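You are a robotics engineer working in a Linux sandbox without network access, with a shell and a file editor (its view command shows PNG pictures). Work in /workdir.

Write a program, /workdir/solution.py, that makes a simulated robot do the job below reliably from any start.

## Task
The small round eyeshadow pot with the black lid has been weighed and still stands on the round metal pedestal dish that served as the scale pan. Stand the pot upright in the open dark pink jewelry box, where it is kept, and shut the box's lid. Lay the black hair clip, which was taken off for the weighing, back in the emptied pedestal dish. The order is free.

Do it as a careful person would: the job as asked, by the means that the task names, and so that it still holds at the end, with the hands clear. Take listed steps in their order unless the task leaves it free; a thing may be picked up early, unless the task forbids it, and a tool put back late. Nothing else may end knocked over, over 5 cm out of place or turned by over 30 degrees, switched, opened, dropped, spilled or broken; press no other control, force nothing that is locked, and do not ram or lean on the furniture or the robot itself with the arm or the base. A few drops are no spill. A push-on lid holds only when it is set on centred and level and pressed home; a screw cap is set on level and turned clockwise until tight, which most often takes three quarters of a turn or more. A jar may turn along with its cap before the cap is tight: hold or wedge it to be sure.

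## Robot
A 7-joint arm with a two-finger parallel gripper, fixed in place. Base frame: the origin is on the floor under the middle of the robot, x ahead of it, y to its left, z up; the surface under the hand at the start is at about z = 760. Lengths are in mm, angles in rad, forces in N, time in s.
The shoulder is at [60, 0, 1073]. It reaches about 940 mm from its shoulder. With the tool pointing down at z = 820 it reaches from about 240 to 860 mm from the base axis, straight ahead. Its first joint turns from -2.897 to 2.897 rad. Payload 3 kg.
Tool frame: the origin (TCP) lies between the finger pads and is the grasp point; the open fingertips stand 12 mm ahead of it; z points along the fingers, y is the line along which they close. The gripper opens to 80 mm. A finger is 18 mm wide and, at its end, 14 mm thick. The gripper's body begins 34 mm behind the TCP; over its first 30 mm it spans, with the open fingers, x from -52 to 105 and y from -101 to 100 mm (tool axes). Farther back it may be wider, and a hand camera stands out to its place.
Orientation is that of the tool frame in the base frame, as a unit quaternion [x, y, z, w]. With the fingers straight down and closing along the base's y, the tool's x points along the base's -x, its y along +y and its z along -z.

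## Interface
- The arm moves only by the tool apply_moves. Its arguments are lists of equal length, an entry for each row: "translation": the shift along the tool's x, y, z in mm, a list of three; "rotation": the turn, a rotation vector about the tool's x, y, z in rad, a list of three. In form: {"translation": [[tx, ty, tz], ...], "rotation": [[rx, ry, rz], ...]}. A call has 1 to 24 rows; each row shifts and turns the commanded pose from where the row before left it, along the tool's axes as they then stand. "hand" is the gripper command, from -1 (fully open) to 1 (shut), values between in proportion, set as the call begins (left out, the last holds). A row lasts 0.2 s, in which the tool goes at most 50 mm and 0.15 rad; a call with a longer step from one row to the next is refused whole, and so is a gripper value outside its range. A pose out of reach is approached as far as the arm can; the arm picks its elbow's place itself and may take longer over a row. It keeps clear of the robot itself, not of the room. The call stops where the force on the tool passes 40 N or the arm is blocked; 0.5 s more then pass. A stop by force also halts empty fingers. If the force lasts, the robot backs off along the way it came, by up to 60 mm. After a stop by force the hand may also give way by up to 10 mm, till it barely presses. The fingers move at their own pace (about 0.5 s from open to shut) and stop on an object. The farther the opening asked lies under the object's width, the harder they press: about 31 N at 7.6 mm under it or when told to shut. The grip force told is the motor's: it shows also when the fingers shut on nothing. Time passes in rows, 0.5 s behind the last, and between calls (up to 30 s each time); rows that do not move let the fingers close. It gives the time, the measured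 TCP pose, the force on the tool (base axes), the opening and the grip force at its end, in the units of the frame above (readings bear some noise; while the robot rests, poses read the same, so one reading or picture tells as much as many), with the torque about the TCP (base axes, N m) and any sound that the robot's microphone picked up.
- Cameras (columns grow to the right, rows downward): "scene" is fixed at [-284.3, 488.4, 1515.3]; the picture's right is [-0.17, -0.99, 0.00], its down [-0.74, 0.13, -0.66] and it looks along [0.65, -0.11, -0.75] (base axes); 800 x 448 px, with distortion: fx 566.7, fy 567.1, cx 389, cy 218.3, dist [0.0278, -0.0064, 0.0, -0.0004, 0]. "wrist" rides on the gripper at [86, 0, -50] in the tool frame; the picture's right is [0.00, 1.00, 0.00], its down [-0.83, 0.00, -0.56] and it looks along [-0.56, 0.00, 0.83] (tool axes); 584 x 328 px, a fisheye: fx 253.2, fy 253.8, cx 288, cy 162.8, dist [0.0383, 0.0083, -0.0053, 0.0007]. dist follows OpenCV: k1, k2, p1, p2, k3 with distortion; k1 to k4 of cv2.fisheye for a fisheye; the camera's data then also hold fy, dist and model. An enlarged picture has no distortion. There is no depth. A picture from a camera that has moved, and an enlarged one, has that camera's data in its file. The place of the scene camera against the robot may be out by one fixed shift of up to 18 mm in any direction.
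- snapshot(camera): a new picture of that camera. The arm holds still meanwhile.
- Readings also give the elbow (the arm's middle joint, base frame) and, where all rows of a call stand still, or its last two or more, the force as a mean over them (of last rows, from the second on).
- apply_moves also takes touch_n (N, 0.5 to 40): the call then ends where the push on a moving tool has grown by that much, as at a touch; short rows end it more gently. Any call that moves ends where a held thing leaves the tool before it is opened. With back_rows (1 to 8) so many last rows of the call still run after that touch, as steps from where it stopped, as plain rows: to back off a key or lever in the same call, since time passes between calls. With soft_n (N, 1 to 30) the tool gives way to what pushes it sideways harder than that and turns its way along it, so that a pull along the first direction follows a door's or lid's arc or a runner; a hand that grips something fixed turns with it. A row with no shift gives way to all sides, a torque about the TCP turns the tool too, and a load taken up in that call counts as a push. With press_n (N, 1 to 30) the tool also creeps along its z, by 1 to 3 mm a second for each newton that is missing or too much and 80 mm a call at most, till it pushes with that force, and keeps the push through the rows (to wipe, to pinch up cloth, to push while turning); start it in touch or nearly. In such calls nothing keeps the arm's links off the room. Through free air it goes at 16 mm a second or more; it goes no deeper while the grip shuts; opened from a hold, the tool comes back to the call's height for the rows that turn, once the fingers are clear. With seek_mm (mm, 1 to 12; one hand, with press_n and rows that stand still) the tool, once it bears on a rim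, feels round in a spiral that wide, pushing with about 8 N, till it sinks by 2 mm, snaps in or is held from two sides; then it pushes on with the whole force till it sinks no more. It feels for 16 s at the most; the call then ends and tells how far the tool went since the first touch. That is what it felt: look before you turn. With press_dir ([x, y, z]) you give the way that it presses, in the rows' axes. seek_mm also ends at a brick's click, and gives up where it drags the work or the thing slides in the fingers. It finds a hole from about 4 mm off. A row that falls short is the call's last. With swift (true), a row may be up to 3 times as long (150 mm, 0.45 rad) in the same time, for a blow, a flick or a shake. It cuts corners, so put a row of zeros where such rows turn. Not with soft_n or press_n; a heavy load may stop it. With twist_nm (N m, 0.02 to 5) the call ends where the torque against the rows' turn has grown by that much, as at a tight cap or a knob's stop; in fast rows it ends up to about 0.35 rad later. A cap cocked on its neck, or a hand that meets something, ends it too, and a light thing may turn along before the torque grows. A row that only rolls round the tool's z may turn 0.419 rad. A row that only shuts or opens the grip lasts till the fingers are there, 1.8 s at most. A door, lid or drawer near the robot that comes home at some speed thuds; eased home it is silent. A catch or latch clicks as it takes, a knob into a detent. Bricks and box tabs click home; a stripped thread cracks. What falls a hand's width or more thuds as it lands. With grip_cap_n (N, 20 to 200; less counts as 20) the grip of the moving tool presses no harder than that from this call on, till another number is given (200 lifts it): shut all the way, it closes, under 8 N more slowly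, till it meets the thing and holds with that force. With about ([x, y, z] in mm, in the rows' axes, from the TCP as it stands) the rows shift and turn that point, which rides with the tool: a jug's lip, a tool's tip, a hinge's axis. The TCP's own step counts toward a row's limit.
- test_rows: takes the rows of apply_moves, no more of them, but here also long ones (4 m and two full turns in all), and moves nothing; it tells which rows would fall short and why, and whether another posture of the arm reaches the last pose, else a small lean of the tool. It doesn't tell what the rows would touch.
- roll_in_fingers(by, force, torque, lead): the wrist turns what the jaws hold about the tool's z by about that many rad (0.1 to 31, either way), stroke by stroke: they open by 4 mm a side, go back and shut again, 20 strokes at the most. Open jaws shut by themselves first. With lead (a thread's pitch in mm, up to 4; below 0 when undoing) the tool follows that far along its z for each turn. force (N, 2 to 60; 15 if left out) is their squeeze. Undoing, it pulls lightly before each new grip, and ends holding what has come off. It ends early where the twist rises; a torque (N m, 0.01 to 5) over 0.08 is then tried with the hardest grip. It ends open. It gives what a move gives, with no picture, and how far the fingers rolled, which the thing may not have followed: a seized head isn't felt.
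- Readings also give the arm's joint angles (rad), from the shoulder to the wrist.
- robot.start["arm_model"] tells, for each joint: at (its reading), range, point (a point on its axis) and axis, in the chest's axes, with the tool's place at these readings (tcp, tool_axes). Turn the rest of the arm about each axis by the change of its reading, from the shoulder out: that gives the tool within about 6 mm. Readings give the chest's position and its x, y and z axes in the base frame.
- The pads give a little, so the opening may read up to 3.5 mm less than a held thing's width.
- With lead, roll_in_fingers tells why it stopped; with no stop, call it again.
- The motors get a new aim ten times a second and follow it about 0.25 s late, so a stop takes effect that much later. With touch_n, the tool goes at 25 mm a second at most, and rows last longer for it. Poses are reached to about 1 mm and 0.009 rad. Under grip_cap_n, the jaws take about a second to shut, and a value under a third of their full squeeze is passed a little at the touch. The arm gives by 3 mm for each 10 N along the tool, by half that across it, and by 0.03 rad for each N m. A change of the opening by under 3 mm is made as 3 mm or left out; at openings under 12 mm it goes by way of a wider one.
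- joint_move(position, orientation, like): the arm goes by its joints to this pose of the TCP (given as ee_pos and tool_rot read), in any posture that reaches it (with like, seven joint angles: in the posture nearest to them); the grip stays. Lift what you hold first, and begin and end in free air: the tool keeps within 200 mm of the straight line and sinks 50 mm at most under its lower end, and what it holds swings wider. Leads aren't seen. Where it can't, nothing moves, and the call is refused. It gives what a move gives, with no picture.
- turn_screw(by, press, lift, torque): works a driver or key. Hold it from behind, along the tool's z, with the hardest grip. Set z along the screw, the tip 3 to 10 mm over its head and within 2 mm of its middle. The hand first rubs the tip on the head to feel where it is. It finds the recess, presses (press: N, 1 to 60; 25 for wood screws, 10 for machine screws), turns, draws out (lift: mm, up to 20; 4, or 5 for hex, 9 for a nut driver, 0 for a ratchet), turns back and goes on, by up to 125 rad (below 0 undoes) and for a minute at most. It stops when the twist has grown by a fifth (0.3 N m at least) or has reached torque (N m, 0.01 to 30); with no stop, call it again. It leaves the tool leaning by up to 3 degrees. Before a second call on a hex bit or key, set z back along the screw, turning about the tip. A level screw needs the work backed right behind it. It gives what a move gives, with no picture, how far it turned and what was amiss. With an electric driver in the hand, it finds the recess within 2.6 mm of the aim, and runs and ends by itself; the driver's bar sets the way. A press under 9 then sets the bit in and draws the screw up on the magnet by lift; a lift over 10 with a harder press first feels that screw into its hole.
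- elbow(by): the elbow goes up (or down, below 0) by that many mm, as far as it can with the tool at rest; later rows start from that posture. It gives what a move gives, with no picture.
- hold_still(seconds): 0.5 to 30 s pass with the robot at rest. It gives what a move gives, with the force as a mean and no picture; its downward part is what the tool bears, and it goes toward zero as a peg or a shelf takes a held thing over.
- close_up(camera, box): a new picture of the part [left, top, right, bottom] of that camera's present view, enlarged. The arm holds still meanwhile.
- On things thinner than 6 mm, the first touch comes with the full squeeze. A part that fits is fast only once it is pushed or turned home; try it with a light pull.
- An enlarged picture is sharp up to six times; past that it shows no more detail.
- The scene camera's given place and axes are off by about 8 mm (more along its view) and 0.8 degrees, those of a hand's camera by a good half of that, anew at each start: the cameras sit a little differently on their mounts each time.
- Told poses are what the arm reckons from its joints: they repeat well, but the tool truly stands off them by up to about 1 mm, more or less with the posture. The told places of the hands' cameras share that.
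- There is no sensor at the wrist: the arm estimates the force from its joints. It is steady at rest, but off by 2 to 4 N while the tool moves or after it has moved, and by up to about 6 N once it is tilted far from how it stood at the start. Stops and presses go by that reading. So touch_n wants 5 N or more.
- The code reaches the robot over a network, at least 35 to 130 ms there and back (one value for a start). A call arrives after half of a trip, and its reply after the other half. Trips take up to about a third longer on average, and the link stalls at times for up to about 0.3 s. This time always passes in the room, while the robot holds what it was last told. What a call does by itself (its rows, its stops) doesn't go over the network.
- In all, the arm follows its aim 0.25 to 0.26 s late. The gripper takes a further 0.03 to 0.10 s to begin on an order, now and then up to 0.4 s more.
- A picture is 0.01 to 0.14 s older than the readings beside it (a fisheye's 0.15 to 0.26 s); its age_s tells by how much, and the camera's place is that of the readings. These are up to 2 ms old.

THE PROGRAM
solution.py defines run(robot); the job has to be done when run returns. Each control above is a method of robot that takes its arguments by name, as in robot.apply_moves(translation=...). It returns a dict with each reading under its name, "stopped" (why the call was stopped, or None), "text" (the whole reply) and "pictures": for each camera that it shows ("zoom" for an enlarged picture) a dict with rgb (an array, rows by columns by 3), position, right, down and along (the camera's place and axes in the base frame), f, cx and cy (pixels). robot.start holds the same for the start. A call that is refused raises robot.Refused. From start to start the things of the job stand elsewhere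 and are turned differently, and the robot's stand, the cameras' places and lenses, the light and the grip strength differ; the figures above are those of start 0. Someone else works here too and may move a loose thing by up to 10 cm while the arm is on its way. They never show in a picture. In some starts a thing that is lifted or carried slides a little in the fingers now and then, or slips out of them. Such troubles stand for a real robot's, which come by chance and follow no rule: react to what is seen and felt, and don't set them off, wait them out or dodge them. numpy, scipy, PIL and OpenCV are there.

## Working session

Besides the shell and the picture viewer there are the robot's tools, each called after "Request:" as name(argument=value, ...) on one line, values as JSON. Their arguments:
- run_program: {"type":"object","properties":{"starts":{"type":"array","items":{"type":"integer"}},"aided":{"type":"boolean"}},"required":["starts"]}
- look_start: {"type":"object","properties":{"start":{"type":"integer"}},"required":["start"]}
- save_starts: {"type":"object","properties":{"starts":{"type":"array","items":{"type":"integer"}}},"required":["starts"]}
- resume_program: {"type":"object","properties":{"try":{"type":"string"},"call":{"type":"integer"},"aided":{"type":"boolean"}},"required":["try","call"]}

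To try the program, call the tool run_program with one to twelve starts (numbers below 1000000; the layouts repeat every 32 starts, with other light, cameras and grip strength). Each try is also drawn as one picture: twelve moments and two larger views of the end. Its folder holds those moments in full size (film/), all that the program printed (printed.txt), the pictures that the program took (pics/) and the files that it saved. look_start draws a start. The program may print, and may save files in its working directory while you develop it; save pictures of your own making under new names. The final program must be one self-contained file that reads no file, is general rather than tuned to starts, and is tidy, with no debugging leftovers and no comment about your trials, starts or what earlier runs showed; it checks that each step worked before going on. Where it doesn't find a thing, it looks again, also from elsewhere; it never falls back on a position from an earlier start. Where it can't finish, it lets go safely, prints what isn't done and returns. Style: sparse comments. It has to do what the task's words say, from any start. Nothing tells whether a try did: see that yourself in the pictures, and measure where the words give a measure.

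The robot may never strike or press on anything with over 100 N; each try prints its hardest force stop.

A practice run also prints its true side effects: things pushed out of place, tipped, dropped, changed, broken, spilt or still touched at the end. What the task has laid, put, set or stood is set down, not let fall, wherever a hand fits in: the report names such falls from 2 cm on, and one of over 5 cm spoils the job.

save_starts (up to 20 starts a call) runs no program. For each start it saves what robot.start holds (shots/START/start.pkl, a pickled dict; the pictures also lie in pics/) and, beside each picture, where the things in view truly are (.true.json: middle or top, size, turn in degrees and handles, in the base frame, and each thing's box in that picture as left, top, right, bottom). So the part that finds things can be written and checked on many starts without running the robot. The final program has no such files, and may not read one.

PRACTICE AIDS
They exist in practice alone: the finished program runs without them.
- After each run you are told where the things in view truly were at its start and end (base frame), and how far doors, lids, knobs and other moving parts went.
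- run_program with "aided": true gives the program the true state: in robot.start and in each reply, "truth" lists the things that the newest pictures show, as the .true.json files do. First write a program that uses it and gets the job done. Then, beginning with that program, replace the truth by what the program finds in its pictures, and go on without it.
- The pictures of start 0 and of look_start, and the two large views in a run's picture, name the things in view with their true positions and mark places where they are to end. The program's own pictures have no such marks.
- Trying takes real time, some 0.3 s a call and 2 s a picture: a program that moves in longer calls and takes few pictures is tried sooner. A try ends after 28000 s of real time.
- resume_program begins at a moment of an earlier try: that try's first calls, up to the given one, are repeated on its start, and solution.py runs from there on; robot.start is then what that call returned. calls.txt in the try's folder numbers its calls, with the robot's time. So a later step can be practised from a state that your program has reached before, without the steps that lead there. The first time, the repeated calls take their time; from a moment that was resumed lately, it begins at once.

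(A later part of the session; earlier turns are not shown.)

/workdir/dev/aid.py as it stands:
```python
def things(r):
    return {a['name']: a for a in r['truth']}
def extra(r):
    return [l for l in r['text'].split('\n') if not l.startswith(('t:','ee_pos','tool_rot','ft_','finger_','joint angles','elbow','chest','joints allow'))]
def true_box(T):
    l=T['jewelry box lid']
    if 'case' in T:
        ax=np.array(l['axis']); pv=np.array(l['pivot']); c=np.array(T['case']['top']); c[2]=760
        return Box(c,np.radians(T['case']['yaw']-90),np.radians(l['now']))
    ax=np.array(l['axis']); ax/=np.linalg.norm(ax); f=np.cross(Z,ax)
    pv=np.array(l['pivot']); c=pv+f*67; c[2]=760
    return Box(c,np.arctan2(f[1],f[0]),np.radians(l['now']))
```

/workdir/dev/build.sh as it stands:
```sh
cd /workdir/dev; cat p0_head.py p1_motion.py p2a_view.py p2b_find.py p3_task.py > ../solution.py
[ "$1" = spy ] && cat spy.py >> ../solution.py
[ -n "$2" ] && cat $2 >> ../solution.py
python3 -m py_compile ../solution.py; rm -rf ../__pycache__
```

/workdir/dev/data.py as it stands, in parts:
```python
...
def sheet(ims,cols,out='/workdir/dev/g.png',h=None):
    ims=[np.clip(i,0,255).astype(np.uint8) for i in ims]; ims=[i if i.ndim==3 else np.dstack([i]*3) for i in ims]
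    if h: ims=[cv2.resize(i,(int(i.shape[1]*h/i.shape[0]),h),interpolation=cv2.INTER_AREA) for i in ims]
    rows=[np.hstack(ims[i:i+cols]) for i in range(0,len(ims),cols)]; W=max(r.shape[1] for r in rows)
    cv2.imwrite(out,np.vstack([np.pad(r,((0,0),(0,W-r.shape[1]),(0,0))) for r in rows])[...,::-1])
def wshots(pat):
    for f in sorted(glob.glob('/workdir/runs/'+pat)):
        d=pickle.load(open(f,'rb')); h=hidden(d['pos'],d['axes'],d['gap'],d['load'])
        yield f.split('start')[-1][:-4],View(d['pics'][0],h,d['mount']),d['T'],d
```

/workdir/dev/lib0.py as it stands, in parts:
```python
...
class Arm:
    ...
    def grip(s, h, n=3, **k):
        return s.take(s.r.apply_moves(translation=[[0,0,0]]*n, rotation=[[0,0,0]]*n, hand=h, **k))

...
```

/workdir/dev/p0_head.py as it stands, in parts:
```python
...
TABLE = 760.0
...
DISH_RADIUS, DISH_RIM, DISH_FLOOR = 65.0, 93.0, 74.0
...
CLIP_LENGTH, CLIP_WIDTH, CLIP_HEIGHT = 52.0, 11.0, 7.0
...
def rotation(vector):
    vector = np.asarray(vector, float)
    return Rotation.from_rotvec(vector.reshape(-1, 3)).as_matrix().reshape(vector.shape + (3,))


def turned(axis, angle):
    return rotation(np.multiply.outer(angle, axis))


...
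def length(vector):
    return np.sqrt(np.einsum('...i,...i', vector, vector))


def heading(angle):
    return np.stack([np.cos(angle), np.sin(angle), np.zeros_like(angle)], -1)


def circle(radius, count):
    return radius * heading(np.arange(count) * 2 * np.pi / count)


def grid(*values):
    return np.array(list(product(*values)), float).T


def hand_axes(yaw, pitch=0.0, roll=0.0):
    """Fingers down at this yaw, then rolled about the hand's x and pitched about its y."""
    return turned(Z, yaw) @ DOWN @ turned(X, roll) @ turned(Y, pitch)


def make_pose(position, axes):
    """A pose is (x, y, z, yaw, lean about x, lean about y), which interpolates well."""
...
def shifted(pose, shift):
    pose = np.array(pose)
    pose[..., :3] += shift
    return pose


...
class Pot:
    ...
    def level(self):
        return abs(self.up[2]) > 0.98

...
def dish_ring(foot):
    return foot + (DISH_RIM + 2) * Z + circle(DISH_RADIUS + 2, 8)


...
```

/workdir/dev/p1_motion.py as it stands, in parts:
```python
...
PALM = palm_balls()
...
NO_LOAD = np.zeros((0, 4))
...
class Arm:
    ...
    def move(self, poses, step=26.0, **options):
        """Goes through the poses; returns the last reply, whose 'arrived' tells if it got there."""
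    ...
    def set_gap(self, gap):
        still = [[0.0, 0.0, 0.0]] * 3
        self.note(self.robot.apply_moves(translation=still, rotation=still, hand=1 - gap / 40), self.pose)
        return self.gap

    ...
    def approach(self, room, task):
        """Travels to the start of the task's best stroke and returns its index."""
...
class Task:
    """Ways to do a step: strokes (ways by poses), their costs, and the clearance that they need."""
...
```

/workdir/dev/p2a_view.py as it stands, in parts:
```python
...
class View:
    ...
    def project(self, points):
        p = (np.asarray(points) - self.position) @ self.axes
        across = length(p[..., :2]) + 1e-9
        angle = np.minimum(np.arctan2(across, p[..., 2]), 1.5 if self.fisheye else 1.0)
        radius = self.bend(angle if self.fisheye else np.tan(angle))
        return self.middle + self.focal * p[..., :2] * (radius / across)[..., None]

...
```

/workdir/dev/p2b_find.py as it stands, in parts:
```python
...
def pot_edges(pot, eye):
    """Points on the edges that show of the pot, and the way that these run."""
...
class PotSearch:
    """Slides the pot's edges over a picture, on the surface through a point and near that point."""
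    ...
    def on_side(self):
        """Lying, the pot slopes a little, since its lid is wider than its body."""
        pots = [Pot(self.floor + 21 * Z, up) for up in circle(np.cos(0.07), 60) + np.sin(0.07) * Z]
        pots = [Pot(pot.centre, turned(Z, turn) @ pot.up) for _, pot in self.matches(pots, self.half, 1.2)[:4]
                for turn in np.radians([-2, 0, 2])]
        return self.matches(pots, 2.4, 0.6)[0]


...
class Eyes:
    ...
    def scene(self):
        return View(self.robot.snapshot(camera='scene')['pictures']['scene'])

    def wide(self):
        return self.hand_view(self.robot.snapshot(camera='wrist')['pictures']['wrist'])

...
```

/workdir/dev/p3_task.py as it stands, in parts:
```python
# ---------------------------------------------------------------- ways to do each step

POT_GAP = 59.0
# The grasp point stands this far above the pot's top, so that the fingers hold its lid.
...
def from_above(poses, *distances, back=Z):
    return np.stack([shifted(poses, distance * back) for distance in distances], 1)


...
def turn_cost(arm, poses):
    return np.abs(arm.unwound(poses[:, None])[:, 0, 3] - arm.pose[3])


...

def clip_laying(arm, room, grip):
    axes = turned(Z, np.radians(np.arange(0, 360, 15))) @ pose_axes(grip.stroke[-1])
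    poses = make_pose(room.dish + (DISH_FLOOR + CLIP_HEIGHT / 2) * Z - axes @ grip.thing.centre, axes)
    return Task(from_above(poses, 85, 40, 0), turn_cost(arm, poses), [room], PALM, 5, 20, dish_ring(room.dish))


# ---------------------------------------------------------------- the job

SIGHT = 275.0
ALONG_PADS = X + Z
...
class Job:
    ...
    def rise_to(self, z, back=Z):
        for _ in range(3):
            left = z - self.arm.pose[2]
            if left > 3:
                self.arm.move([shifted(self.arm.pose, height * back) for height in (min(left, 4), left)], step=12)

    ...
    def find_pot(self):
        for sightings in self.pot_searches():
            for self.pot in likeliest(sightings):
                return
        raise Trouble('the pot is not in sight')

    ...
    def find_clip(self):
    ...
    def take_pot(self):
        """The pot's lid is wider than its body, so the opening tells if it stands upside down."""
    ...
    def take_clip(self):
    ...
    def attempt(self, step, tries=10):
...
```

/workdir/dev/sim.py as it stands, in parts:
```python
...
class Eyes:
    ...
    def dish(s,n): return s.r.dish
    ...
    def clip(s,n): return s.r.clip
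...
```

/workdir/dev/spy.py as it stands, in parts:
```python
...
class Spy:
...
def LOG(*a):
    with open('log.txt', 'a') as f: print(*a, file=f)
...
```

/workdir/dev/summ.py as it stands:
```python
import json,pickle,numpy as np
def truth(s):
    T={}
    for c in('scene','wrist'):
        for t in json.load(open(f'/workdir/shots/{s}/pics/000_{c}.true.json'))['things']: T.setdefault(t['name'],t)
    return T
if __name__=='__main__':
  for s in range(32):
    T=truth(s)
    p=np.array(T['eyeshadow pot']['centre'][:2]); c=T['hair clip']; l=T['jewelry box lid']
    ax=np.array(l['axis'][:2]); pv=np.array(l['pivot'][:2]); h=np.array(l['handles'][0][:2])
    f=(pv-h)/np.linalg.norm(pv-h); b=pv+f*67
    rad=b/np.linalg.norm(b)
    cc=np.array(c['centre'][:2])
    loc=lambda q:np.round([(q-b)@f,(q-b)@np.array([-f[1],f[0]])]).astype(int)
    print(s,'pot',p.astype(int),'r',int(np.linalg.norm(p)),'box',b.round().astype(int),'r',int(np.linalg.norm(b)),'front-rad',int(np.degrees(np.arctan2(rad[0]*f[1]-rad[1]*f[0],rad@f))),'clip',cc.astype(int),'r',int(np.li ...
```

```bash
cd /workdir/dev && python3 - <<'E'
def cut(s, a, b, new):
    i = s.index(a); j = s.index(b, i)
    return s[:i] + new + s[j:]
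s = open('p3_task.py').read()
s = cut(s, "def clip_laying(", "\n\n# ------", '''def clip_laying(arm, room, grip):
    """At the lean that took the clip, or at less if the dish has no room for that."""
    yaw, share = grid(np.radians(np.arange(0, 360, 15)), (1, 0.65))
    axes = rotation(np.outer(share, [*grip.stroke[-1, 4:], 0])) @ hand_axes(grip.stroke[-1, 3])
    axes = turned(Z, yaw) @ axes
    poses = make_pose(room.dish + (DISH_FLOOR + CLIP_HEIGHT / 2) * Z - axes @ grip.thing.centre, axes)
    costs = 30 * (1 - share) + turn_cost(arm, poses)
    return Task(from_above(poses, 85, 40, 0), costs, [room], PALM, 5, 20, dish_ring(room.dish))
''')
open('p3_task.py', 'w').write(s)
E
cat > x_stage.py <<'E'
def fling(j, r, z, ang, gap):
    arm = j.arm
    start = np.r_[j.room.dish[:2] + (r - 25) * heading(ang)[:2], TABLE + z, arm.pose[3:]]
    arm.approach(j.room, Task(start[None, None], np.zeros(1), [j.room], PALM, 0, 1))
    arm.move([shifted(arm.pose, 60 * heading(ang))], step=20, hand=1 - gap / 40); arm.set_gap(gap)
    j.grip, arm.load = None, NO_LOAD; SPY.hold_still(seconds=2); j.rise_to(TABLE + 170); j.eyes.wide(); j.eyes.scene()
def tell(j, name):
    t = SPY.T.get(name)
    if t: LOG('TRUE', name, t['centre'], t.get('tilt'), t.get('yaw'), 'r', length(np.array(t['centre'][:2]) - j.room.dish[:2]).round())
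def run(robot):
    global SPY
    SPY = Spy(robot); j = Job(SPY); j.attempt(j.survey); g = np.random.default_rng(int(j.arm.joints[0] * 1e4) % 1000 + 11)
    toward = np.arctan2(*(j.room.box.foot - j.room.dish)[1::-1])
    with suppress(Trouble):
        j.find_pot(); j.take_pot()
        fling(j, g.uniform(70, 105), DISH_FLOOR + 26 + g.uniform(40, 65), toward + g.uniform(-1, 1), 64)
    tell(j, 'eyeshadow pot'); LOG('STAGED pot')
    stowed = j.attempt(j.stow_pot); shut = stowed and j.attempt(j.shut_lid)
    j.laid = None
    with suppress(Trouble):
        j.find_clip(); j.take_clip(); toward = np.arctan2(*(j.clip.centre - j.room.dish)[1::-1])
        j.arm.move([j.arm.pose + [0, 0, 60, g.uniform(-.7, .7), 0, 0]])
        fling(j, g.uniform(75, 130), 125, toward + g.uniform(-.5, .5), 36)
    tell(j, 'hair clip'); LOG('STAGED clip')
    laid = j.attempt(j.lay_clip); j.rise_to(TABLE + 220); print(stowed, shut, laid)
E
bash build.sh spy x_stage.py
```

```text
(no output)
```

Request:
run_program(starts=[0,6,10,12], aided=true)

```text
start 0: the program ran to its end; ended at 275 s after 159 calls; force stops 0; side effects: none; picture: runs/023_start0/film.png
truly, at the start (base frame, mm): eyeshadow pot middle [426.0, 408.0, 844.0], turned -45.0 degrees; case top [195.0, 546.0, 765.0], turned 68.0 degrees; jewelry box lid middle [115.0, 578.0, 910.0], turned to 100.0 degrees (shut 0.0, open 100.0); hair clip middle [319.0, 291.0, 764.0], turned -162.0 degrees; clip stand top [426.0, 408.0, 834.0], turned -45.0 degrees; eyeshadow pot lid middle [426.0, 408.0, 854.0], turned -45.0 degrees; pedestal dish middle [426.0, 408.0, 807.0], turned -45.0 degrees; black hair clip arm middle [319.0, 291.0, 766.0], turned to -0.0 degrees (shut 0.0, open 24.0); jewelry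 box middle [198.0, 545.0, 802.0], turned 68.0 degrees; mirror head middle [703.0, 610.0, 1088.0], turned to -0.0 degrees (shut 0.0, open 180.0)
truly, at the end (base frame, mm): jewelry box lid middle [195.0, 546.0, 854.0], turned to -0.0 degrees (shut 0.0, open 100.0); hair clip middle [424.0, 410.0, 838.0], turned 148.0 degrees; clip stand top [426.0, 408.0, 834.0], turned -45.0 degrees; black hair clip arm middle [424.0, 410.0, 840.0], turned to -0.0 degrees (shut 0.0, open 24.0); pedestal dish middle [426.0, 408.0, 807.0], turned -45.0 degrees; jewelry box middle [198.0, 545.0, 802.0], turned 68.0 degrees; bangle middle [490.0, 656.0, 765.0], turned -45.0 degrees; mirror head middle [703.0, 610.0, 1088.0], turned to -0.0 degrees (shut 0.0, open 180.0); mirror light knob middle [660.0, 560.0, 790.0], turned to 0.0 degrees (shut 0.0, open 120.0); paper tissue middle [696.0, 460.0, 762.0], its own corners [[608.0, 465.0, 762.0], [652.0, 382.0, 760.0], [785.0, 452.0, 760.0], [737.0, 539.0, 760.0]], 100% lying open; swatch card middle [689.0, 322.0, 760.0], turned -39.0 degrees; makeup mirror middle [703.0, 610.0, 929.0], turned -45.0 degrees
truly, parts that move: jewelry box lid turns from 0 (shut) to 100 (open) degrees: 100 at the start, -0 to 100 on the way, -0 at the end; black hair clip arm turns from 0 (shut) to 24 (open) degrees: -0 at the start, -0 to -0 on the way, -0 at the end; mirror head turns from 0 (shut) to 180 (open) degrees: -0 at the start, -0 to -0 on the way, -0 at the end; mirror light knob turns from 0 (shut) to 120 (open) degrees: 0 at the start, 0 to 0 on the way, 0 at the end; palette lid turns from 0 (shut) to 135 (open) degrees: -0 at the start, -0 to -0 on the way, -0 at the end
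lay_clip: the arm stopped on its way (out of reach)
lay_clip: there is no clear way for the hand
lay_clip: there is no clear way for the hand
lay_clip: there is no clear way for the hand
lay_clip: there is no clear way for the hand
True True True

start 6: the program ran to its end; ended at 286 s after 157 calls; force stops 0; side effects: none; picture: runs/023_start6/film.png
truly, at the start (base frame, mm): eyeshadow pot middle [415.0, 472.0, 844.0], turned -45.0 degrees; case top [52.0, 639.0, 765.0], turned 179.0 degrees; jewelry box lid middle [50.0, 552.0, 910.0], turned to 100.0 degrees (shut 0.0, open 100.0); hair clip middle [315.0, 529.0, 764.0], turned 22.0 degrees; clip stand top [415.0, 472.0, 834.0], turned -45.0 degrees; jewelry box middle [52.0, 642.0, 802.0], turned 179.0 degrees
truly, at the end (base frame, mm): jewelry box lid middle [52.0, 639.0, 854.0], turned to -0.0 degrees (shut 0.0, open 100.0); hair clip middle [416.0, 471.0, 838.0], turned 43.0 degrees; clip stand top [415.0, 472.0, 834.0], turned -45.0 degrees; black hair clip arm middle [416.0, 471.0, 840.0], turned to -0.0 degrees (shut 0.0, open 24.0); pedestal dish middle [415.0, 472.0, 807.0], turned -45.0 degrees; bangle middle [479.0, 719.0, 765.0], turned -45.0 degrees; mirror light knob middle [695.0, 524.0, 790.0], turned to 0.0 degrees (shut 0.0, open 120.0); makeup mirror middle [738.0, 574.0, 929.0], turned -45.0 degrees; paper tissue middle [731.0, 425.0, 762.0], its own corners [[644.0, 429.0, 762.0], [688.0, 346.0, 760.0], [820.0, 416.0, 760.0], [772.0, 503.0, 760.0]], 100% lying open; swatch card middle [725.0, 287.0, 760.0], turned -39.0 degrees
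truly, parts that move: jewelry box lid turns from 0 (shut) to 100 (open) degrees: 100 at the start, 0 to 100 on the way, -0 at the end; black hair clip arm turns from 0 (shut) to 24 (open) degrees: -0 at the start, -0 to -0 on the way, -0 at the end; mirror light knob turns from 0 (shut) to 120 (open) degrees: 0 at the start, 0 to 0 on the way, 0 at the end; gold hair clip arm turns from 0 (shut) to 24 (open) degrees: -0 at the start, -0 to -0 on the way, -0 at the end
stow_pot: the pot is not where it was
stow_pot: the pot is not where it was
stow_pot: the pot is not where it was
stow_pot: the pot is not where it was
True True True

start 10: the program ran to its end; ended at 310 s after 169 calls; force stops 0; side effects: none; picture: runs/023_start10/film.png
truly, at the start (base frame, mm): eyeshadow pot middle [375.0, 503.0, 844.0], turned -45.0 degrees; case top [46.0, 757.0, 765.0], turned -151.0 degrees; jewelry box lid middle [88.0, 681.0, 910.0], turned to 100.0 degrees (shut 0.0, open 100.0); hair clip middle [162.0, 461.0, 764.0], turned 53.0 degrees; clip stand top [375.0, 503.0, 834.0], turned -45.0 degrees; eyeshadow pot lid middle [375.0, 503.0, 854.0], turned -45.0 degrees; pedestal dish middle [375.0, 503.0, 807.0], turned -45.0 degrees; black hair clip arm middle [162.0, 461.0, 766.0], turned to -0.0 degrees (shut 0.0, open 24.0)
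truly, at the end (base frame, mm): jewelry box lid middle [46.0, 757.0, 854.0], turned to -0.0 degrees (shut 0.0, open 100.0); hair clip middle [377.0, 499.0, 838.0], turned -77.0 degrees; clip stand top [375.0, 503.0, 834.0], turned -45.0 degrees; black hair clip arm middle [377.0, 499.0, 840.0], turned to -0.0 degrees (shut 0.0, open 24.0); pedestal dish middle [375.0, 503.0, 807.0], turned -45.0 degrees; mirror head middle [703.0, 610.0, 1088.0], turned to -0.0 degrees (shut 0.0, open 180.0); bangle middle [439.0, 750.0, 765.0], turned -45.0 degrees; mirror light knob middle [660.0, 560.0, 790.0], turned to 0.0 degrees (shut 0.0, open 120.0); makeup mirror middle [703.0, 610.0, 929.0], turned -45.0 degrees; paper tissue middle [696.0, 460.0, 762.0], its own corners [[608.0, 465.0, 762.0], [652.0, 382.0, 760.0], [785.0, 452.0, 760.0], [737.0, 539.0, 760.0]], 100% lying open; swatch card middle [689.0, 322.0, 760.0], turned -39.0 degrees
truly, parts that move: jewelry box lid turns from 0 (shut) to 100 (open) degrees: 100 at the start, -0 to 100 on the way, -0 at the end; black hair clip arm turns from 0 (shut) to 24 (open) degrees: -0 at the start, -0 to -0 on the way, -0 at the end; mirror head turns from 0 (shut) to 180 (open) degrees: -0 at the start, -0 to -0 on the way, -0 at the end; mirror light knob turns from 0 (shut) to 120 (open) degrees: 0 at the start, 0 to 0 on the way, 0 at the end; gold hair clip arm turns from 0 (shut) to 24 (open) degrees: -0 at the start, -0 to -0 on the way, -0 at the end
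lay_clip: the fingers did not get hold of the thing
lay_clip: the dish is not where it was
lay_clip: the dish is not where it was
True True True

start 12: the program ran to its end; ended at 394 s after 237 calls; force stops 0; side effects: hair clip was dropped, not set down; hair clip was let fall 10 cm into its place; picture: runs/023_start12/film.png
truly, at the start (base frame, mm): eyeshadow pot middle [380.0, 384.0, 844.0], turned -45.0 degrees; case top [251.0, 601.0, 765.0], turned -26.0 degrees; jewelry box lid middle [289.0, 679.0, 910.0], turned to 100.0 degrees (shut 0.0, open 100.0); hair clip middle [149.0, 511.0, 764.0], turned 68.0 degrees; clip stand top [380.0, 384.0, 834.0], turned -45.0 degrees; eyeshadow pot lid middle [380.0, 384.0, 854.0], turned -45.0 degrees; pedestal dish middle [380.0, 384.0, 807.0], turned -45.0 degrees
truly, at the end (base frame, mm): jewelry box lid middle [251.0, 601.0, 854.0], turned to -0.0 degrees (shut 0.0, open 100.0); hair clip middle [281.0, 425.0, 765.0], turned -23.0 degrees; clip stand top [380.0, 384.0, 834.0], turned -45.0 degrees; pedestal dish middle [380.0, 384.0, 807.0], turned -45.0 degrees; black hair clip arm middle [280.0, 425.0, 762.0], turned to -0.0 degrees (shut 0.0, open 24.0); jewelry box middle [250.0, 598.0, 802.0], turned -26.0 degrees; bangle middle [443.0, 632.0, 765.0], turned -45.0 degrees; mirror light knob middle [660.0, 489.0, 790.0], turned to 0.0 degrees (shut 0.0, open 120.0); mirror head middle [703.0, 539.0, 1088.0], turned to -0.0 degrees (shut 0.0, open 180.0)
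truly, parts that move: jewelry box lid turns from 0 (shut) to 100 (open) degrees: 100 at the start, -0 to 100 on the way, -0 at the end; black hair clip arm turns from 0 (shut) to 24 (open) degrees: -0 at the start, -0 to -0 on the way, -0 at the end; mirror light knob turns from 0 (shut) to 120 (open) degrees: 0 at the start, 0 to 0 on the way, 0 at the end; gold hair clip arm turns from 0 (shut) to 24 (open) degrees: -0 at the start, -0 to -0 on the way, -0 at the end; mirror head turns from 0 (shut) to 180 (open) degrees: -0 at the start, -0 to -0 on the way, -0 at the end; palette lid turns from 0 (shut) to 135 (open) degrees: -0 at the start, -0 to -0 on the way, -0 at the end; silver hair clip arm turns from 0 (shut) to 24 (open) degrees: -0 at the start, -0 to -0 on the way, -0 at the end
stow_pot: the fingers did not get hold of the thing
lay_clip: there is no clear way for the hand
lay_clip: there is no clear way for the hand
lay_clip: there is no clear way for the hand
lay_clip: there is no clear way for the hand
lay_clip: there is no clear way for the hand
lay_clip: there is no clear way for the hand
lay_clip: there is no clear way for the hand
lay_clip: there is no clear way for the hand
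lay_clip: there is no clear way for the hand
lay_clip: there is no clear way for the hand
True True False
```

```bash
cd /workdir/runs && for n in 0 6; do echo "=== $n"; sed -n '/STAGED pot/,$p' 023_start$n/log.txt | grep -v -e box_from -e check_box | cut -c1-170; grep TRUE 023_start$n/log.txt; done
```

```text
=== 0
STAGED pot
[39 t57] see_dish [427.  407.4] 64
[46 t66] find_pot Pot(centre=array([343.2, 404.4, 772.5]), up=array([0., 0., 1.]))
[49 t73] see_pot Pot(centre=array([343.2, 403.6, 772.5]), up=array([0., 0., 1.]))
[51 t79] lower short 0.1 at [343.  404.5 786.1] [150.  -17.5 -30.3] gap 59.2 f [-0.2, 0.8, -0.7]
[52 t80] close_on 42.7
[57 t87] see_pot Pot(centre=array([343.2, 403.6, 772.5]), up=array([-0., -0., -1.]))
[59 t93] lower short 0.5 at [342.7 403.2 786.5] [150.  -17.5 -30.3] gap 58.7 f [-1.2, -0.6, 0.7]
[60 t94] close_on 42.5
call 64 stopped in row 8: the force on the tool changed by as much as was asked; the commanded pose now lies on the ro
[64 t106] lower short -1.1 at [439.2 403.5 864.7] [164.6   7.9  29. ] gap 42.5 f [-0.9, -0.5, 0.6]
[66 t109] stow_pot False
[69 t114] find_pot Pot(centre=array([433.4, 401.2, 846.5]), up=array([0., 0., 1.]))
[72 t121] see_pot Pot(centre=array([435. , 401.2, 846.5]), up=array([0., 0., 1.]))
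[74 t126] lower short 0.8 at [435.2 401.7 860.8] [-30.   0.   0.] gap 59.5 f [-0.2, -0.7, -0.5]
[75 t128] close_on 43.9
[81 t145] lower short 0.1 at [209.2 579.7 797.4] [158.1  16.7  -6.8] gap 43.9 f [-0.8, -0.5, -0.7]
[83 t149] stow_pot False
[87 t156] find_pot Pot(centre=array([213.3, 586.2, 777.5]), up=array([0., 0., 1.]))
[87 t156] stow_pot True
[96 t178] shut_lid False
call 103 heard: click
call 103 stopped in row 7: the force on the tool changed by as much as was asked; the commanded pose now lies on the ro
[103 t190] lower short 0.1 at [239.8 528.4 874.1] [-21.8  -0.1   0.1] gap 0.0 f [0.1, -0.5, 0.0]
[104 t192] shut_lid True
[108 t196] see_clip [320.9 290.6 763.5] 18
[111 t201] see_clip [321.3 291.6 763.5] 18
[113 t208] lower short 0.7 at [320.9 292.5 774.2] [17.8  0.3  0.2] gap 36.0 f [-0.7, -1.0, 0.5]
[114 t210] close_on 9.7
call 118 heard: thud
TRUE hair clip [342.0, 344.0, 764.0] 0 -122.0 r 106.0
STAGED clip
[125 t225] see_dish [427.1 407.8] 67
[129 t228] see_clip [343.5 345.7 763.5] 58
[132 t233] see_clip [343.2 346.9 763.5] 58
[134 t240] lower short 0.6 at [339.6 341.2 776.7] [ 57.9  20.3 -12.8] gap 35.7 f [-1.0, -0.3, 0.8]
[135 t241] close_on 9.7
call 137 out of reach, approached as far as the arm can: row 9 (row 9: the arm would meet the robot's body; short by 6.
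[137 t246] lay_clip TROUBLE the arm stopped on its way (out of reach)
[140 t250] see_dish [427. 407.] 49
[140 t250] lay_clip TROUBLE there is no clear way for the hand
[142 t253] see_dish [426.8 407.9] 50
[142 t253] lay_clip TROUBLE there is no clear way for the hand
[144 t255] see_dish [427.1 408.4] 49
[144 t255] lay_clip TROUBLE there is no clear way for the hand
[147 t257] see_dish [425.8 406.2] 42
[147 t257] lay_clip TROUBLE there is no clear way for the hand
[149 t259] see_dish [427.4 407.5] 53
[151 t261] see_dish [426.5 408.3] 53
call 153 stopped in row 6: the force on the tool changed by as much as was asked; the commanded pose now lies on the ro
[153 t268] lower short 0.4 at [419.9 412.7 849.8] [-32.4 -12.6 -20.1] gap 9.7 f [-1.3, 1.3, 1.4]
[155 t271] lay_clip False
[157 t273] see_dish [427.  408.1] 56
[159 t275] see_clip [425.6 409.5 837.5] 148
[159 t275] lay_clip True
TRUE eyeshadow pot [343.0, 404.0, 775.0] 180 -125.0 r 84.0
TRUE hair clip [342.0, 344.0, 764.0] 0 -122.0 r 106.0
=== 6
STAGED pot
[34 t58] see_dish [414.4 471.6] 68
[34 t58] find_pot Pot(centre=array([403.6, 498. , 855. ]), up=array([ 0.4, -0.9,  0.1]))
[37 t62] see_pot Pot(centre=array([404.2, 498.6, 855. ]), up=array([ 0.3, -0.9,  0.1]))
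[39 t65] see_pot TROUBLE the pot is not where it was
[39 t65] stow_pot TROUBLE the pot is not where it was
[41 t68] see_dish [414.1 472. ] 71
[41 t68] find_pot Pot(centre=array([404.5, 499.6, 855. ]), up=array([ 0.4, -0.9,  0.1]))
[44 t72] see_pot Pot(centre=array([404.5, 498.4, 855. ]), up=array([ 0.3, -1. ,  0.1]))
[46 t74] see_pot TROUBLE the pot is not where it was
[46 t74] stow_pot TROUBLE the pot is not where it was
[48 t77] see_dish [414.2 471.7] 70
[48 t77] find_pot Pot(centre=array([404.6, 498.7, 855. ]), up=array([ 0.4, -0.9,  0.1]))
[51 t82] see_pot TROUBLE the pot is not where it was
[51 t82] stow_pot TROUBLE the pot is not where it was
[54 t86] see_dish [414.3 472. ] 70
[54 t86] find_pot Pot(centre=array([404.7, 499. , 855. ]), up=array([ 0.4, -0.9,  0.1]))
[57 t90] see_pot Pot(centre=array([404.1, 499. , 855. ]), up=array([ 0.3, -0.9,  0.1]))
[59 t93] see_pot TROUBLE the pot is not where it was
[59 t93] stow_pot TROUBLE the pot is not where it was
[61 t96] see_dish [414.6 472.7] 70
[61 t96] find_pot Pot(centre=array([405. , 500.3, 855. ]), up=array([ 0.4, -0.9,  0.1]))
[65 t104] see_pot Pot(centre=array([406.2, 497.9, 855. ]), up=array([ 0.4, -0.9,  0.1]))
[67 t110] lower short 1.1 at [408.1 492.7 863.4] [-65.9  45.7  20.4] gap 59.0 f [-1.7, 0.4, -2.2]
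[68 t111] close_on 44.0
call 72 stopped in row 5: the force on the tool changed by as much as was asked; the commanded pose now lies on the ro
[72 t122] lower short 1.0 at [408.8 477.4 855.8] [-44.7 -21.5 -21.1] gap 44.0 f [0.8, 0.2, 0.2]
[74 t125] stow_pot False
[77 t131] find_pot Pot(centre=array([414.1, 472.1, 846.5]), up=array([0., 0., 1.]))
[81 t144] see_pot Pot(centre=array([411.7, 472.1, 846.5]), up=array([0., 0., 1.]))
[83 t150] lower short -0.1 at [412.  472.4 859.9] [150.    3.5   6.1] gap 59.0 f [-0.6, 1.1, -0.8]
[84 t151] close_on 43.5
[89 t167] lower short 0.3 at [ 12.1 640.5 803.1] [-88.6 -13.   17.8] gap 43.5 f [-0.8, 1.9, 1.0]
[91 t171] stow_pot False
[94 t174] find_pot Pot(centre=array([  4.8, 638.2, 777.5]), up=array([0., 0., 1.]))
[94 t174] stow_pot True
[103 t197] shut_lid False
call 110 stopped in row 5: the force on the tool changed by as much as was asked; the commanded pose now lies on the ro
[110 t208] lower short 4.7 at [ 50.6 685.9 878.7] [-90.6  -0.3   0.2] gap 0.0 f [-0.9, -0.2, 2.7]
call 113 heard: click
[115 t215] shut_lid True
[119 t219] see_clip [314.5 528.3 763.5] 23
[122 t224] see_clip [314.7 528.  763.5] 23
[124 t231] lower short -0.4 at [315.  529.  776.1] [-167.     8.1  -35.1] gap 36.0 f [-2.0, 1.2, -0.8]
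[125 t232] close_on 9.5
call 129 heard: thud
TRUE hair clip [348.0, 541.0, 764.0] 0 -3.0 r 95.0
STAGED clip
[136 t248] see_dish [414.7 471.7] 70
[140 t252] see_clip [346.6 540.2 763.5] 178
[143 t257] see_clip [346.7 539.5 763.5] 178
[145 t264] lower short 0.9 at [346.5 539.1 777.4] [178.   -1.2 -36. ] gap 35.5 f [-1.6, 0.4, 1.3]
[146 t266] close_on 9.5
[149 t272] see_dish [415. 471.] 51
call 151 stopped in row 8: the force on the tool changed by as much as was asked; the commanded pose now lies on the ro
[151 t278] lower short -0.5 at [417.3 472.9 849.6] [-136.7   16.   -17. ] gap 9.5 f [-1.1, 0.5, 0.9]
[153 t282] lay_clip False
[155 t284] see_dish [414.8 471.9] 70
[157 t286] see_clip [414.2 469.5 837.5] 43
[157 t286] lay_clip True
TRUE eyeshadow pot [404.0, 500.0, 856.0] 86 9.0 r 30.0
TRUE hair clip [348.0, 541.0, 764.0] 0 -3.0 r 95.0
```

```bash
cd /workdir/runs && for n in 10 12; do echo "=== $n"; sed -n '/STAGED pot/,$p' 023_start$n/log.txt | grep -v -e box_from -e check_box | cut -c1-170 | head -75; grep TRUE 023_start$n/log.txt; done
```

```text
=== 10
STAGED pot
[36 t61] see_dish [374.4 503.1] 72
[36 t61] find_pot Pot(centre=array([380. , 500.7, 846.5]), up=array([0., 0., 1.]))
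[39 t71] see_pot Pot(centre=array([379.2, 499.9, 846.5]), up=array([0., 0., 1.]))
[41 t77] lower short 0.3 at [379.7 500.  860.3] [120.    6.1   3.5] gap 59.3 f [-1.2, 1.3, 0.1]
[42 t78] close_on 42.2
[47 t85] see_pot Pot(centre=array([378.4, 498.3, 846.5]), up=array([-0., -0., -1.]))
[49 t91] lower short -0.1 at [379.2 497.9 859.9] [120.  26.  15.] gap 59.3 f [-1.2, 0.7, 1.8]
[50 t93] close_on 42.2
call 54 stopped in row 8: the force on the tool changed by as much as was asked; the commanded pose now lies on the ro
[54 t103] lower short -1.3 at [368.5 514.1 860.3] [119.9 -43.4 -24.9] gap 42.2 f [-0.8, 2.4, 1.0]
[56 t106] stow_pot False
[59 t111] find_pot Pot(centre=array([356.7, 522.5, 846.5]), up=array([0., 0., 1.]))
[62 t123] see_pot Pot(centre=array([355.9, 524.1, 846.5]), up=array([0., 0., 1.]))
[64 t128] lower short 0.1 at [355.8 523.8 860.1] [130.    5.4   4.5] gap 58.9 f [-1.0, 2.1, 1.2]
[65 t130] close_on 44.1
[71 t148] lower short -0.2 at [ 77.6 777.5 802.8] [-62.9  -2.7 -21.8] gap 44.1 f [0.3, 1.2, 0.6]
[73 t152] stow_pot False
[77 t161] find_pot Pot(centre=array([ 88.5, 779.8, 777.5]), up=array([0., 0., 1.]))
[77 t161] stow_pot True
[85 t180] shut_lid False
call 92 heard: click
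call 92 stopped in row 8: the force on the tool changed by as much as was asked; the commanded pose now lies on the ro
[92 t193] lower short 0.3 at [ 25.  798.9 875.9] [119.5   9.5   0.2] gap 0.0 f [-1.1, 0.6, 1.2]
[93 t195] shut_lid True
[97 t199] see_clip TROUBLE the clip is not where it was
[101 t205] see_clip [162.5 462.5 763.5] 53
[104 t209] see_clip [161.8 462.2 763.5] 54
[106 t216] lower short 0.3 at [160.9 461.4 773.8] [53.3 -0.2  0.2] gap 36.1 f [0.0, 1.5, 0.7]
[107 t217] close_on 9.9
call 111 heard: thud
TRUE hair clip [294.0, 448.0, 764.0] 0 55.0 r 97.0
STAGED clip
[118 t232] see_dish [374.6 503.2] 65
[120 t234] see_clip TROUBLE the clip is not where it was
[124 t237] see_clip [293.6 449.  763.5] 55
[127 t240] see_clip [293.4 448.8 763.5] 55
[129 t247] lower short -0.2 at [289.6 443.9 775.9] [ 55.5  19.8 -13.6] gap 36.1 f [-0.5, 1.5, 0.8]
[132 t253] close_on TROUBLE the fingers did not get hold of the thing
[132 t253] lay_clip TROUBLE the fingers did not get hold of the thing
[135 t257] see_dish [374.7 503.1] 67
[137 t259] see_clip TROUBLE the clip is not where it was
[141 t262] see_clip [268.9 506.5 763.5] 65
[144 t266] see_clip [266.5 503.5 763.5] 64
[146 t273] lower short 0.7 at [264.3 497.1 777.2] [ 43.9  25.  -25.9] gap 36.1 f [-2.8, 1.7, 1.2]
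[147 t274] close_on 10.6
[151 t281] see_dish TROUBLE the dish is not where it was
[151 t281] lay_clip TROUBLE the dish is not where it was
[154 t288] see_dish [374.1 503.1] 72
[157 t290] see_dish TROUBLE the dish is not where it was
[157 t290] lay_clip TROUBLE the dish is not where it was
[159 t293] see_dish [374.5 503.3] 72
[161 t296] see_dish [374.8 503.9] 48
call 163 stopped in row 6: the force on the tool changed by as much as was asked; the commanded pose now lies on the ro
[163 t302] lower short -0.1 at [374.5 509.5 851.3] [-91.  -35.9   1.1] gap 10.3 f [-2.2, 2.6, 0.0]
[165 t305] lay_clip False
[167 t308] see_dish [373.9 502.6] 72
[169 t310] see_clip [376.1 498.8 837.5] 103
[169 t310] lay_clip True
TRUE eyeshadow pot [381.0, 500.0, 849.0] 180 178.0 r 6.0
TRUE hair clip [294.0, 448.0, 764.0] 0 55.0 r 97.0
=== 12
STAGED pot
[34 t50] see_dish [379.8 383.3] 59
[41 t58] find_pot Pot(centre=array([360.6, 466.8, 772.5]), up=array([0., 0., 1.]))
[44 t65] see_pot Pot(centre=array([361.4, 466.8, 772.5]), up=array([0., 0., 1.]))
[46 t71] lower short 1.1 at [361.  466.6 787.1] [111.6 -18.2   5.8] gap 59.1 f [0.2, -0.2, 0.5]
[47 t72] close_on 42.6
[52 t80] see_pot Pot(centre=array([359.8, 466. , 772.5]), up=array([-0., -0., -1.]))
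[54 t86] lower short -0.5 at [359.4 465.5 785.5] [112.1 -22.9   3.9] gap 58.5 f [0.4, -2.1, 0.2]
[55 t92] close_on 43.5
call 59 stopped in row 8: the force on the tool changed by as much as was asked; the commanded pose now lies on the ro
[59 t114] lower short -0.1 at [383.1 372.6 867. ] [104.7  29.2   7.6] gap 43.4 f [0.7, -1.7, -0.2]
[61 t118] stow_pot False
[64 t122] find_pot Pot(centre=array([381.4, 400.7, 846.5]), up=array([0., 0., 1.]))
[67 t128] see_pot Pot(centre=array([379.8, 403.9, 846.5]), up=array([0., 0., 1.]))
[69 t133] lower short 0.6 at [379.8 403.4 860.6] [-100.    0.    0.] gap 59.4 f [1.4, -0.6, 0.9]
[70 t134] close_on 42.0
[75 t142] see_pot Pot(centre=array([380.6, 403.9, 846.5]), up=array([-0., -0., -1.]))
[77 t148] lower short 0.2 at [380.7 403.6 860.2] [-90. -30.   0.] gap 58.9 f [0.2, -1.9, -0.9]
[78 t150] close_on 42.3
call 82 stopped in row 6: the force on the tool changed by as much as was asked; the commanded pose now lies on the ro
[82 t160] lower short 0.6 at [368.4 376.7 861.1] [-150.1   24.9  -43.6] gap 42.3 f [0.7, 0.6, 2.0]
[84 t164] stow_pot False
[87 t167] find_pot Pot(centre=array([354.6, 371.5, 846.5]), up=array([0., 0., 1.]))
[90 t173] see_pot Pot(centre=array([354.6, 368.3, 846.5]), up=array([0., 0., 1.]))
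call 92 stopped in row 5: the force on the tool changed by as much as was asked; the commanded pose now lies on the ro
[92 t179] lower short 4.2 at [354.  368.2 864.2] [-160.4   -0.5    0. ] gap 59.4 f [-0.6, -2.1, 2.5]
[94 t182] close_on TROUBLE the fingers did not get hold of the thing
[94 t182] stow_pot TROUBLE the fingers did not get hold of the thing
[96 t185] see_dish [380.1 384. ] 62
[96 t185] find_pot Pot(centre=array([353.7, 368. , 846.5]), up=array([0., 0., 1.]))
[99 t189] see_pot Pot(centre=array([355.3, 368.8, 846.5]), up=array([0., 0., 1.]))
[101 t195] lower short 0.1 at [354.9 369.6 860.1] [-120.     6.    10.4] gap 59.4 f [0.6, -2.6, 0.2]
[102 t196] close_on 44.9
[108 t212] lower short 1.3 at [217.9 619.8 797.6] [63.3  8.4 16.2] gap 44.9 f [-0.3, -1.0, 2.2]
[110 t216] stow_pot False
[113 t219] find_pot Pot(centre=array([212.8, 622.9, 777.5]), up=array([0., 0., 1.]))
[113 t219] stow_pot True
[121 t242] shut_lid False
call 128 stopped in row 5: the force on the tool changed by as much as was asked; the commanded pose now lies on the ro
[128 t256] lower short 4.5 at [230.4 559.3 878.5] [63.3  0.1  0.1] gap 0.0 f [0.1, -1.9, 1.6]
call 131 heard: click
[133 t263] shut_lid True
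[137 t265] see_clip [150.5 511.5 763.5] 68
[140 t269] see_clip [149.7 511.1 763.5] 67
[142 t275] lower short 0.8 at [149.2 511.6 775.9] [66.8 11.  -4.7] gap 36.0 f [0.0, -1.9, -0.5]
[143 t277] close_on 6.9
call 147 heard: thud
TRUE hair clip [281.0, 425.0, 765.0] 175 -23.0 r 107.0
STAGED clip
[154 t293] see_dish [379.8 384.2] 64
[158 t297] see_clip [282.6 425.8 763.5] 153
[159 t299] lay_clip TROUBLE there is no clear way for the hand
[161 t301] see_dish [379.7 384.2] 67
[163 t303] see_clip TROUBLE the clip is not where it was
[167 t307] see_clip [282.6 425.3 763.5] 155
[168 t308] lay_clip TROUBLE there is no clear way for the hand
[170 t311] see_dish [379.7 384.3] 67
[174 t314] see_clip TROUBLE the clip is not where it was
[176 t317] see_clip TROUBLE the clip is not where it was
[180 t324] see_clip [281.9 427.  763.5] 155
[181 t326] lay_clip TROUBLE there is no clear way for the hand
[183 t328] see_dish [380.2 384. ] 65
[187 t332] see_clip [282.4 425.2 763.5] 152
[188 t333] lay_clip TROUBLE there is no clear way for the hand
[190 t336] see_dish [379.9 384. ] 65
[194 t339] see_clip [282.4 424.4 763.5] 153
[195 t341] lay_clip TROUBLE there is no clear way for the hand
[197 t343] see_dish [379.5 384.3] 66
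[201 t348] see_clip TROUBLE the clip is not where it was
[203 t350] see_clip TROUBLE the clip is not where it was
[207 t358] see_clip [282.  426.3 763.5] 153
[208 t359] lay_clip TROUBLE there is no clear way for the hand
[210 t362] see_dish [379.7 384. ] 64
[214 t365] see_clip [283.4 426.9 763.5] 153
[215 t367] lay_clip TROUBLE there is no clear way for the hand
TRUE eyeshadow pot [360.0, 467.0, 775.0] 180 56.0 r 85.0
TRUE hair clip [281.0, 425.0, 765.0] 175 -23.0 r 107.0
```

```bash
cd /workdir/runs && ls 023_start0 | head -20; sed -n '134,152p' 023_start0/calls.txt | cut -c1-330; cat ../dev/showv.py
```

```text
calls.txt
film
film.png
log.txt
pics
printed.txt
solution.py
w002.pkl
w004.pkl
w006.pkl
w008.pkl
w009.pkl
w011.pkl
w013.pkl
w015.pkl
w017.pkl
w019.pkl
w021.pkl
w023.pkl
w026.pkl
134 239.8 s apply_moves
135 241.2 s apply_moves
136 243.0 s apply_moves
137 245.5 s apply_moves
138 247.3 s apply_moves
139 249.9 s apply_moves
140 250.0 s close_up
141 252.6 s apply_moves
142 252.7 s close_up
143 254.6 s apply_moves
144 254.6 s close_up
145 256.6 s apply_moves
146 256.7 s close_up
147 256.8 s snapshot
148 258.8 s apply_moves
149 258.9 s close_up
150 261.4 s apply_moves
151 261.5 s close_up
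152 265.8 s apply_moves
import sys,pickle,glob,cv2,numpy as np
# showv.py out cols which files
out,cols,which=sys.argv[1],int(sys.argv[2]),int(sys.argv[3])
ims=[]
for f in sys.argv[4:]:
    d=pickle.load(open(f,'rb')); p=d['pics'][min(which,len(d['pics'])-1)]
    im=np.ascontiguousarray(p['rgb'][...,::-1]); h=300 if which==0 else 320
    im=cv2.resize(im,(int(im.shape[1]*h/im.shape[0]),h),interpolation=cv2.INTER_AREA)
    cv2.putText(im,f.split('start')[-1][:-4],(4,14),0,.45,(255,255,255),1); ims.append(im)
rows=[np.hstack(ims[i:i+cols]) for i in range(0,len(ims),cols)]
W=max(r.shape[1] for r in rows)
cv2.imwrite(out,np.vstack([np.pad(r,((0,0),(0,W-r.shape[1]),(0,0))) for r in rows]))
```

```bash
cd /workdir/dev && cat > t_sp.py <<'E'
from data import *
ims=[]
for k in (34,37,39,44,46,51,57,59,65):
  for n,v,T,d in wshots(f'023_start6/w{k:03d}.pkl'):
    s=PotSearch(v,np.array([404.,499,834]),28); a,b=s.level(),s.on_side(); print(n,round(a[0],2),round(b[0],2),b[1].centre.round(1),np.degrees(np.arctan2(b[1].up[1],b[1].up[0])).round(), T['eyeshadow pot']['centre'],T['eyeshadow pot lid']['centre'], (v.position-b[1].centre).round())
    im=np.ascontiguousarray(np.clip(v.rgb*1.4*(.5+.5*v.clear[...,None]),0,255).astype(np.uint8))
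    for p in v.project(pot_edges(b[1],v.position)[0]): cv2.circle(im,p.round().astype(int).tolist(),2,(0,255,0),-1)
    ims.append(im)
sheet(ims,3,h=330)
E
python3 t_sp.py
```

```text
6/w034 0.39 0.79 [404.  498.4 855. ] -66.0 [404.0, 500.0, 856.0] [408.0, 492.0, 856.0] [ 76. -83. 225.]
6/w037 0.56 0.49 [404.6 498.4 855. ] -74.0 [404.0, 500.0, 856.0] [408.0, 492.0, 856.0] [ 43. -93.  79.]
6/w039 0.5 0.44 [404.6 499.  855. ] -70.0 [404.0, 500.0, 856.0] [408.0, 492.0, 856.0] [ 32. -98.  78.]
6/w044 0.48 0.48 [402.8 499.6 855. ] -72.0 [404.0, 500.0, 856.0] [408.0, 492.0, 856.0] [ 43. -93.  78.]
6/w046 0.47 0.44 [404.6 499.  855. ] -70.0 [404.0, 500.0, 856.0] [408.0, 492.0, 856.0] [ 28. -97.  78.]
6/w051 0.33 0.43 [405.2 496.6 855. ] 100.0 [404.0, 500.0, 856.0] [408.0, 492.0, 856.0] [  56. -127.   62.]
6/w057 0.51 0.5 [404.  499.6 855. ] -72.0 [404.0, 500.0, 856.0] [408.0, 492.0, 856.0] [ 42. -94.  78.]
6/w059 0.53 0.46 [404.6 494.8 855. ] -52.0 [404.0, 500.0, 856.0] [408.0, 492.0, 856.0] [ 31. -93.  78.]
6/w065 0.51 0.77 [405.8 497.8 855. ] -64.0 [404.0, 500.0, 856.0] [408.0, 492.0, 856.0] [ 15. -37. 150.]
```

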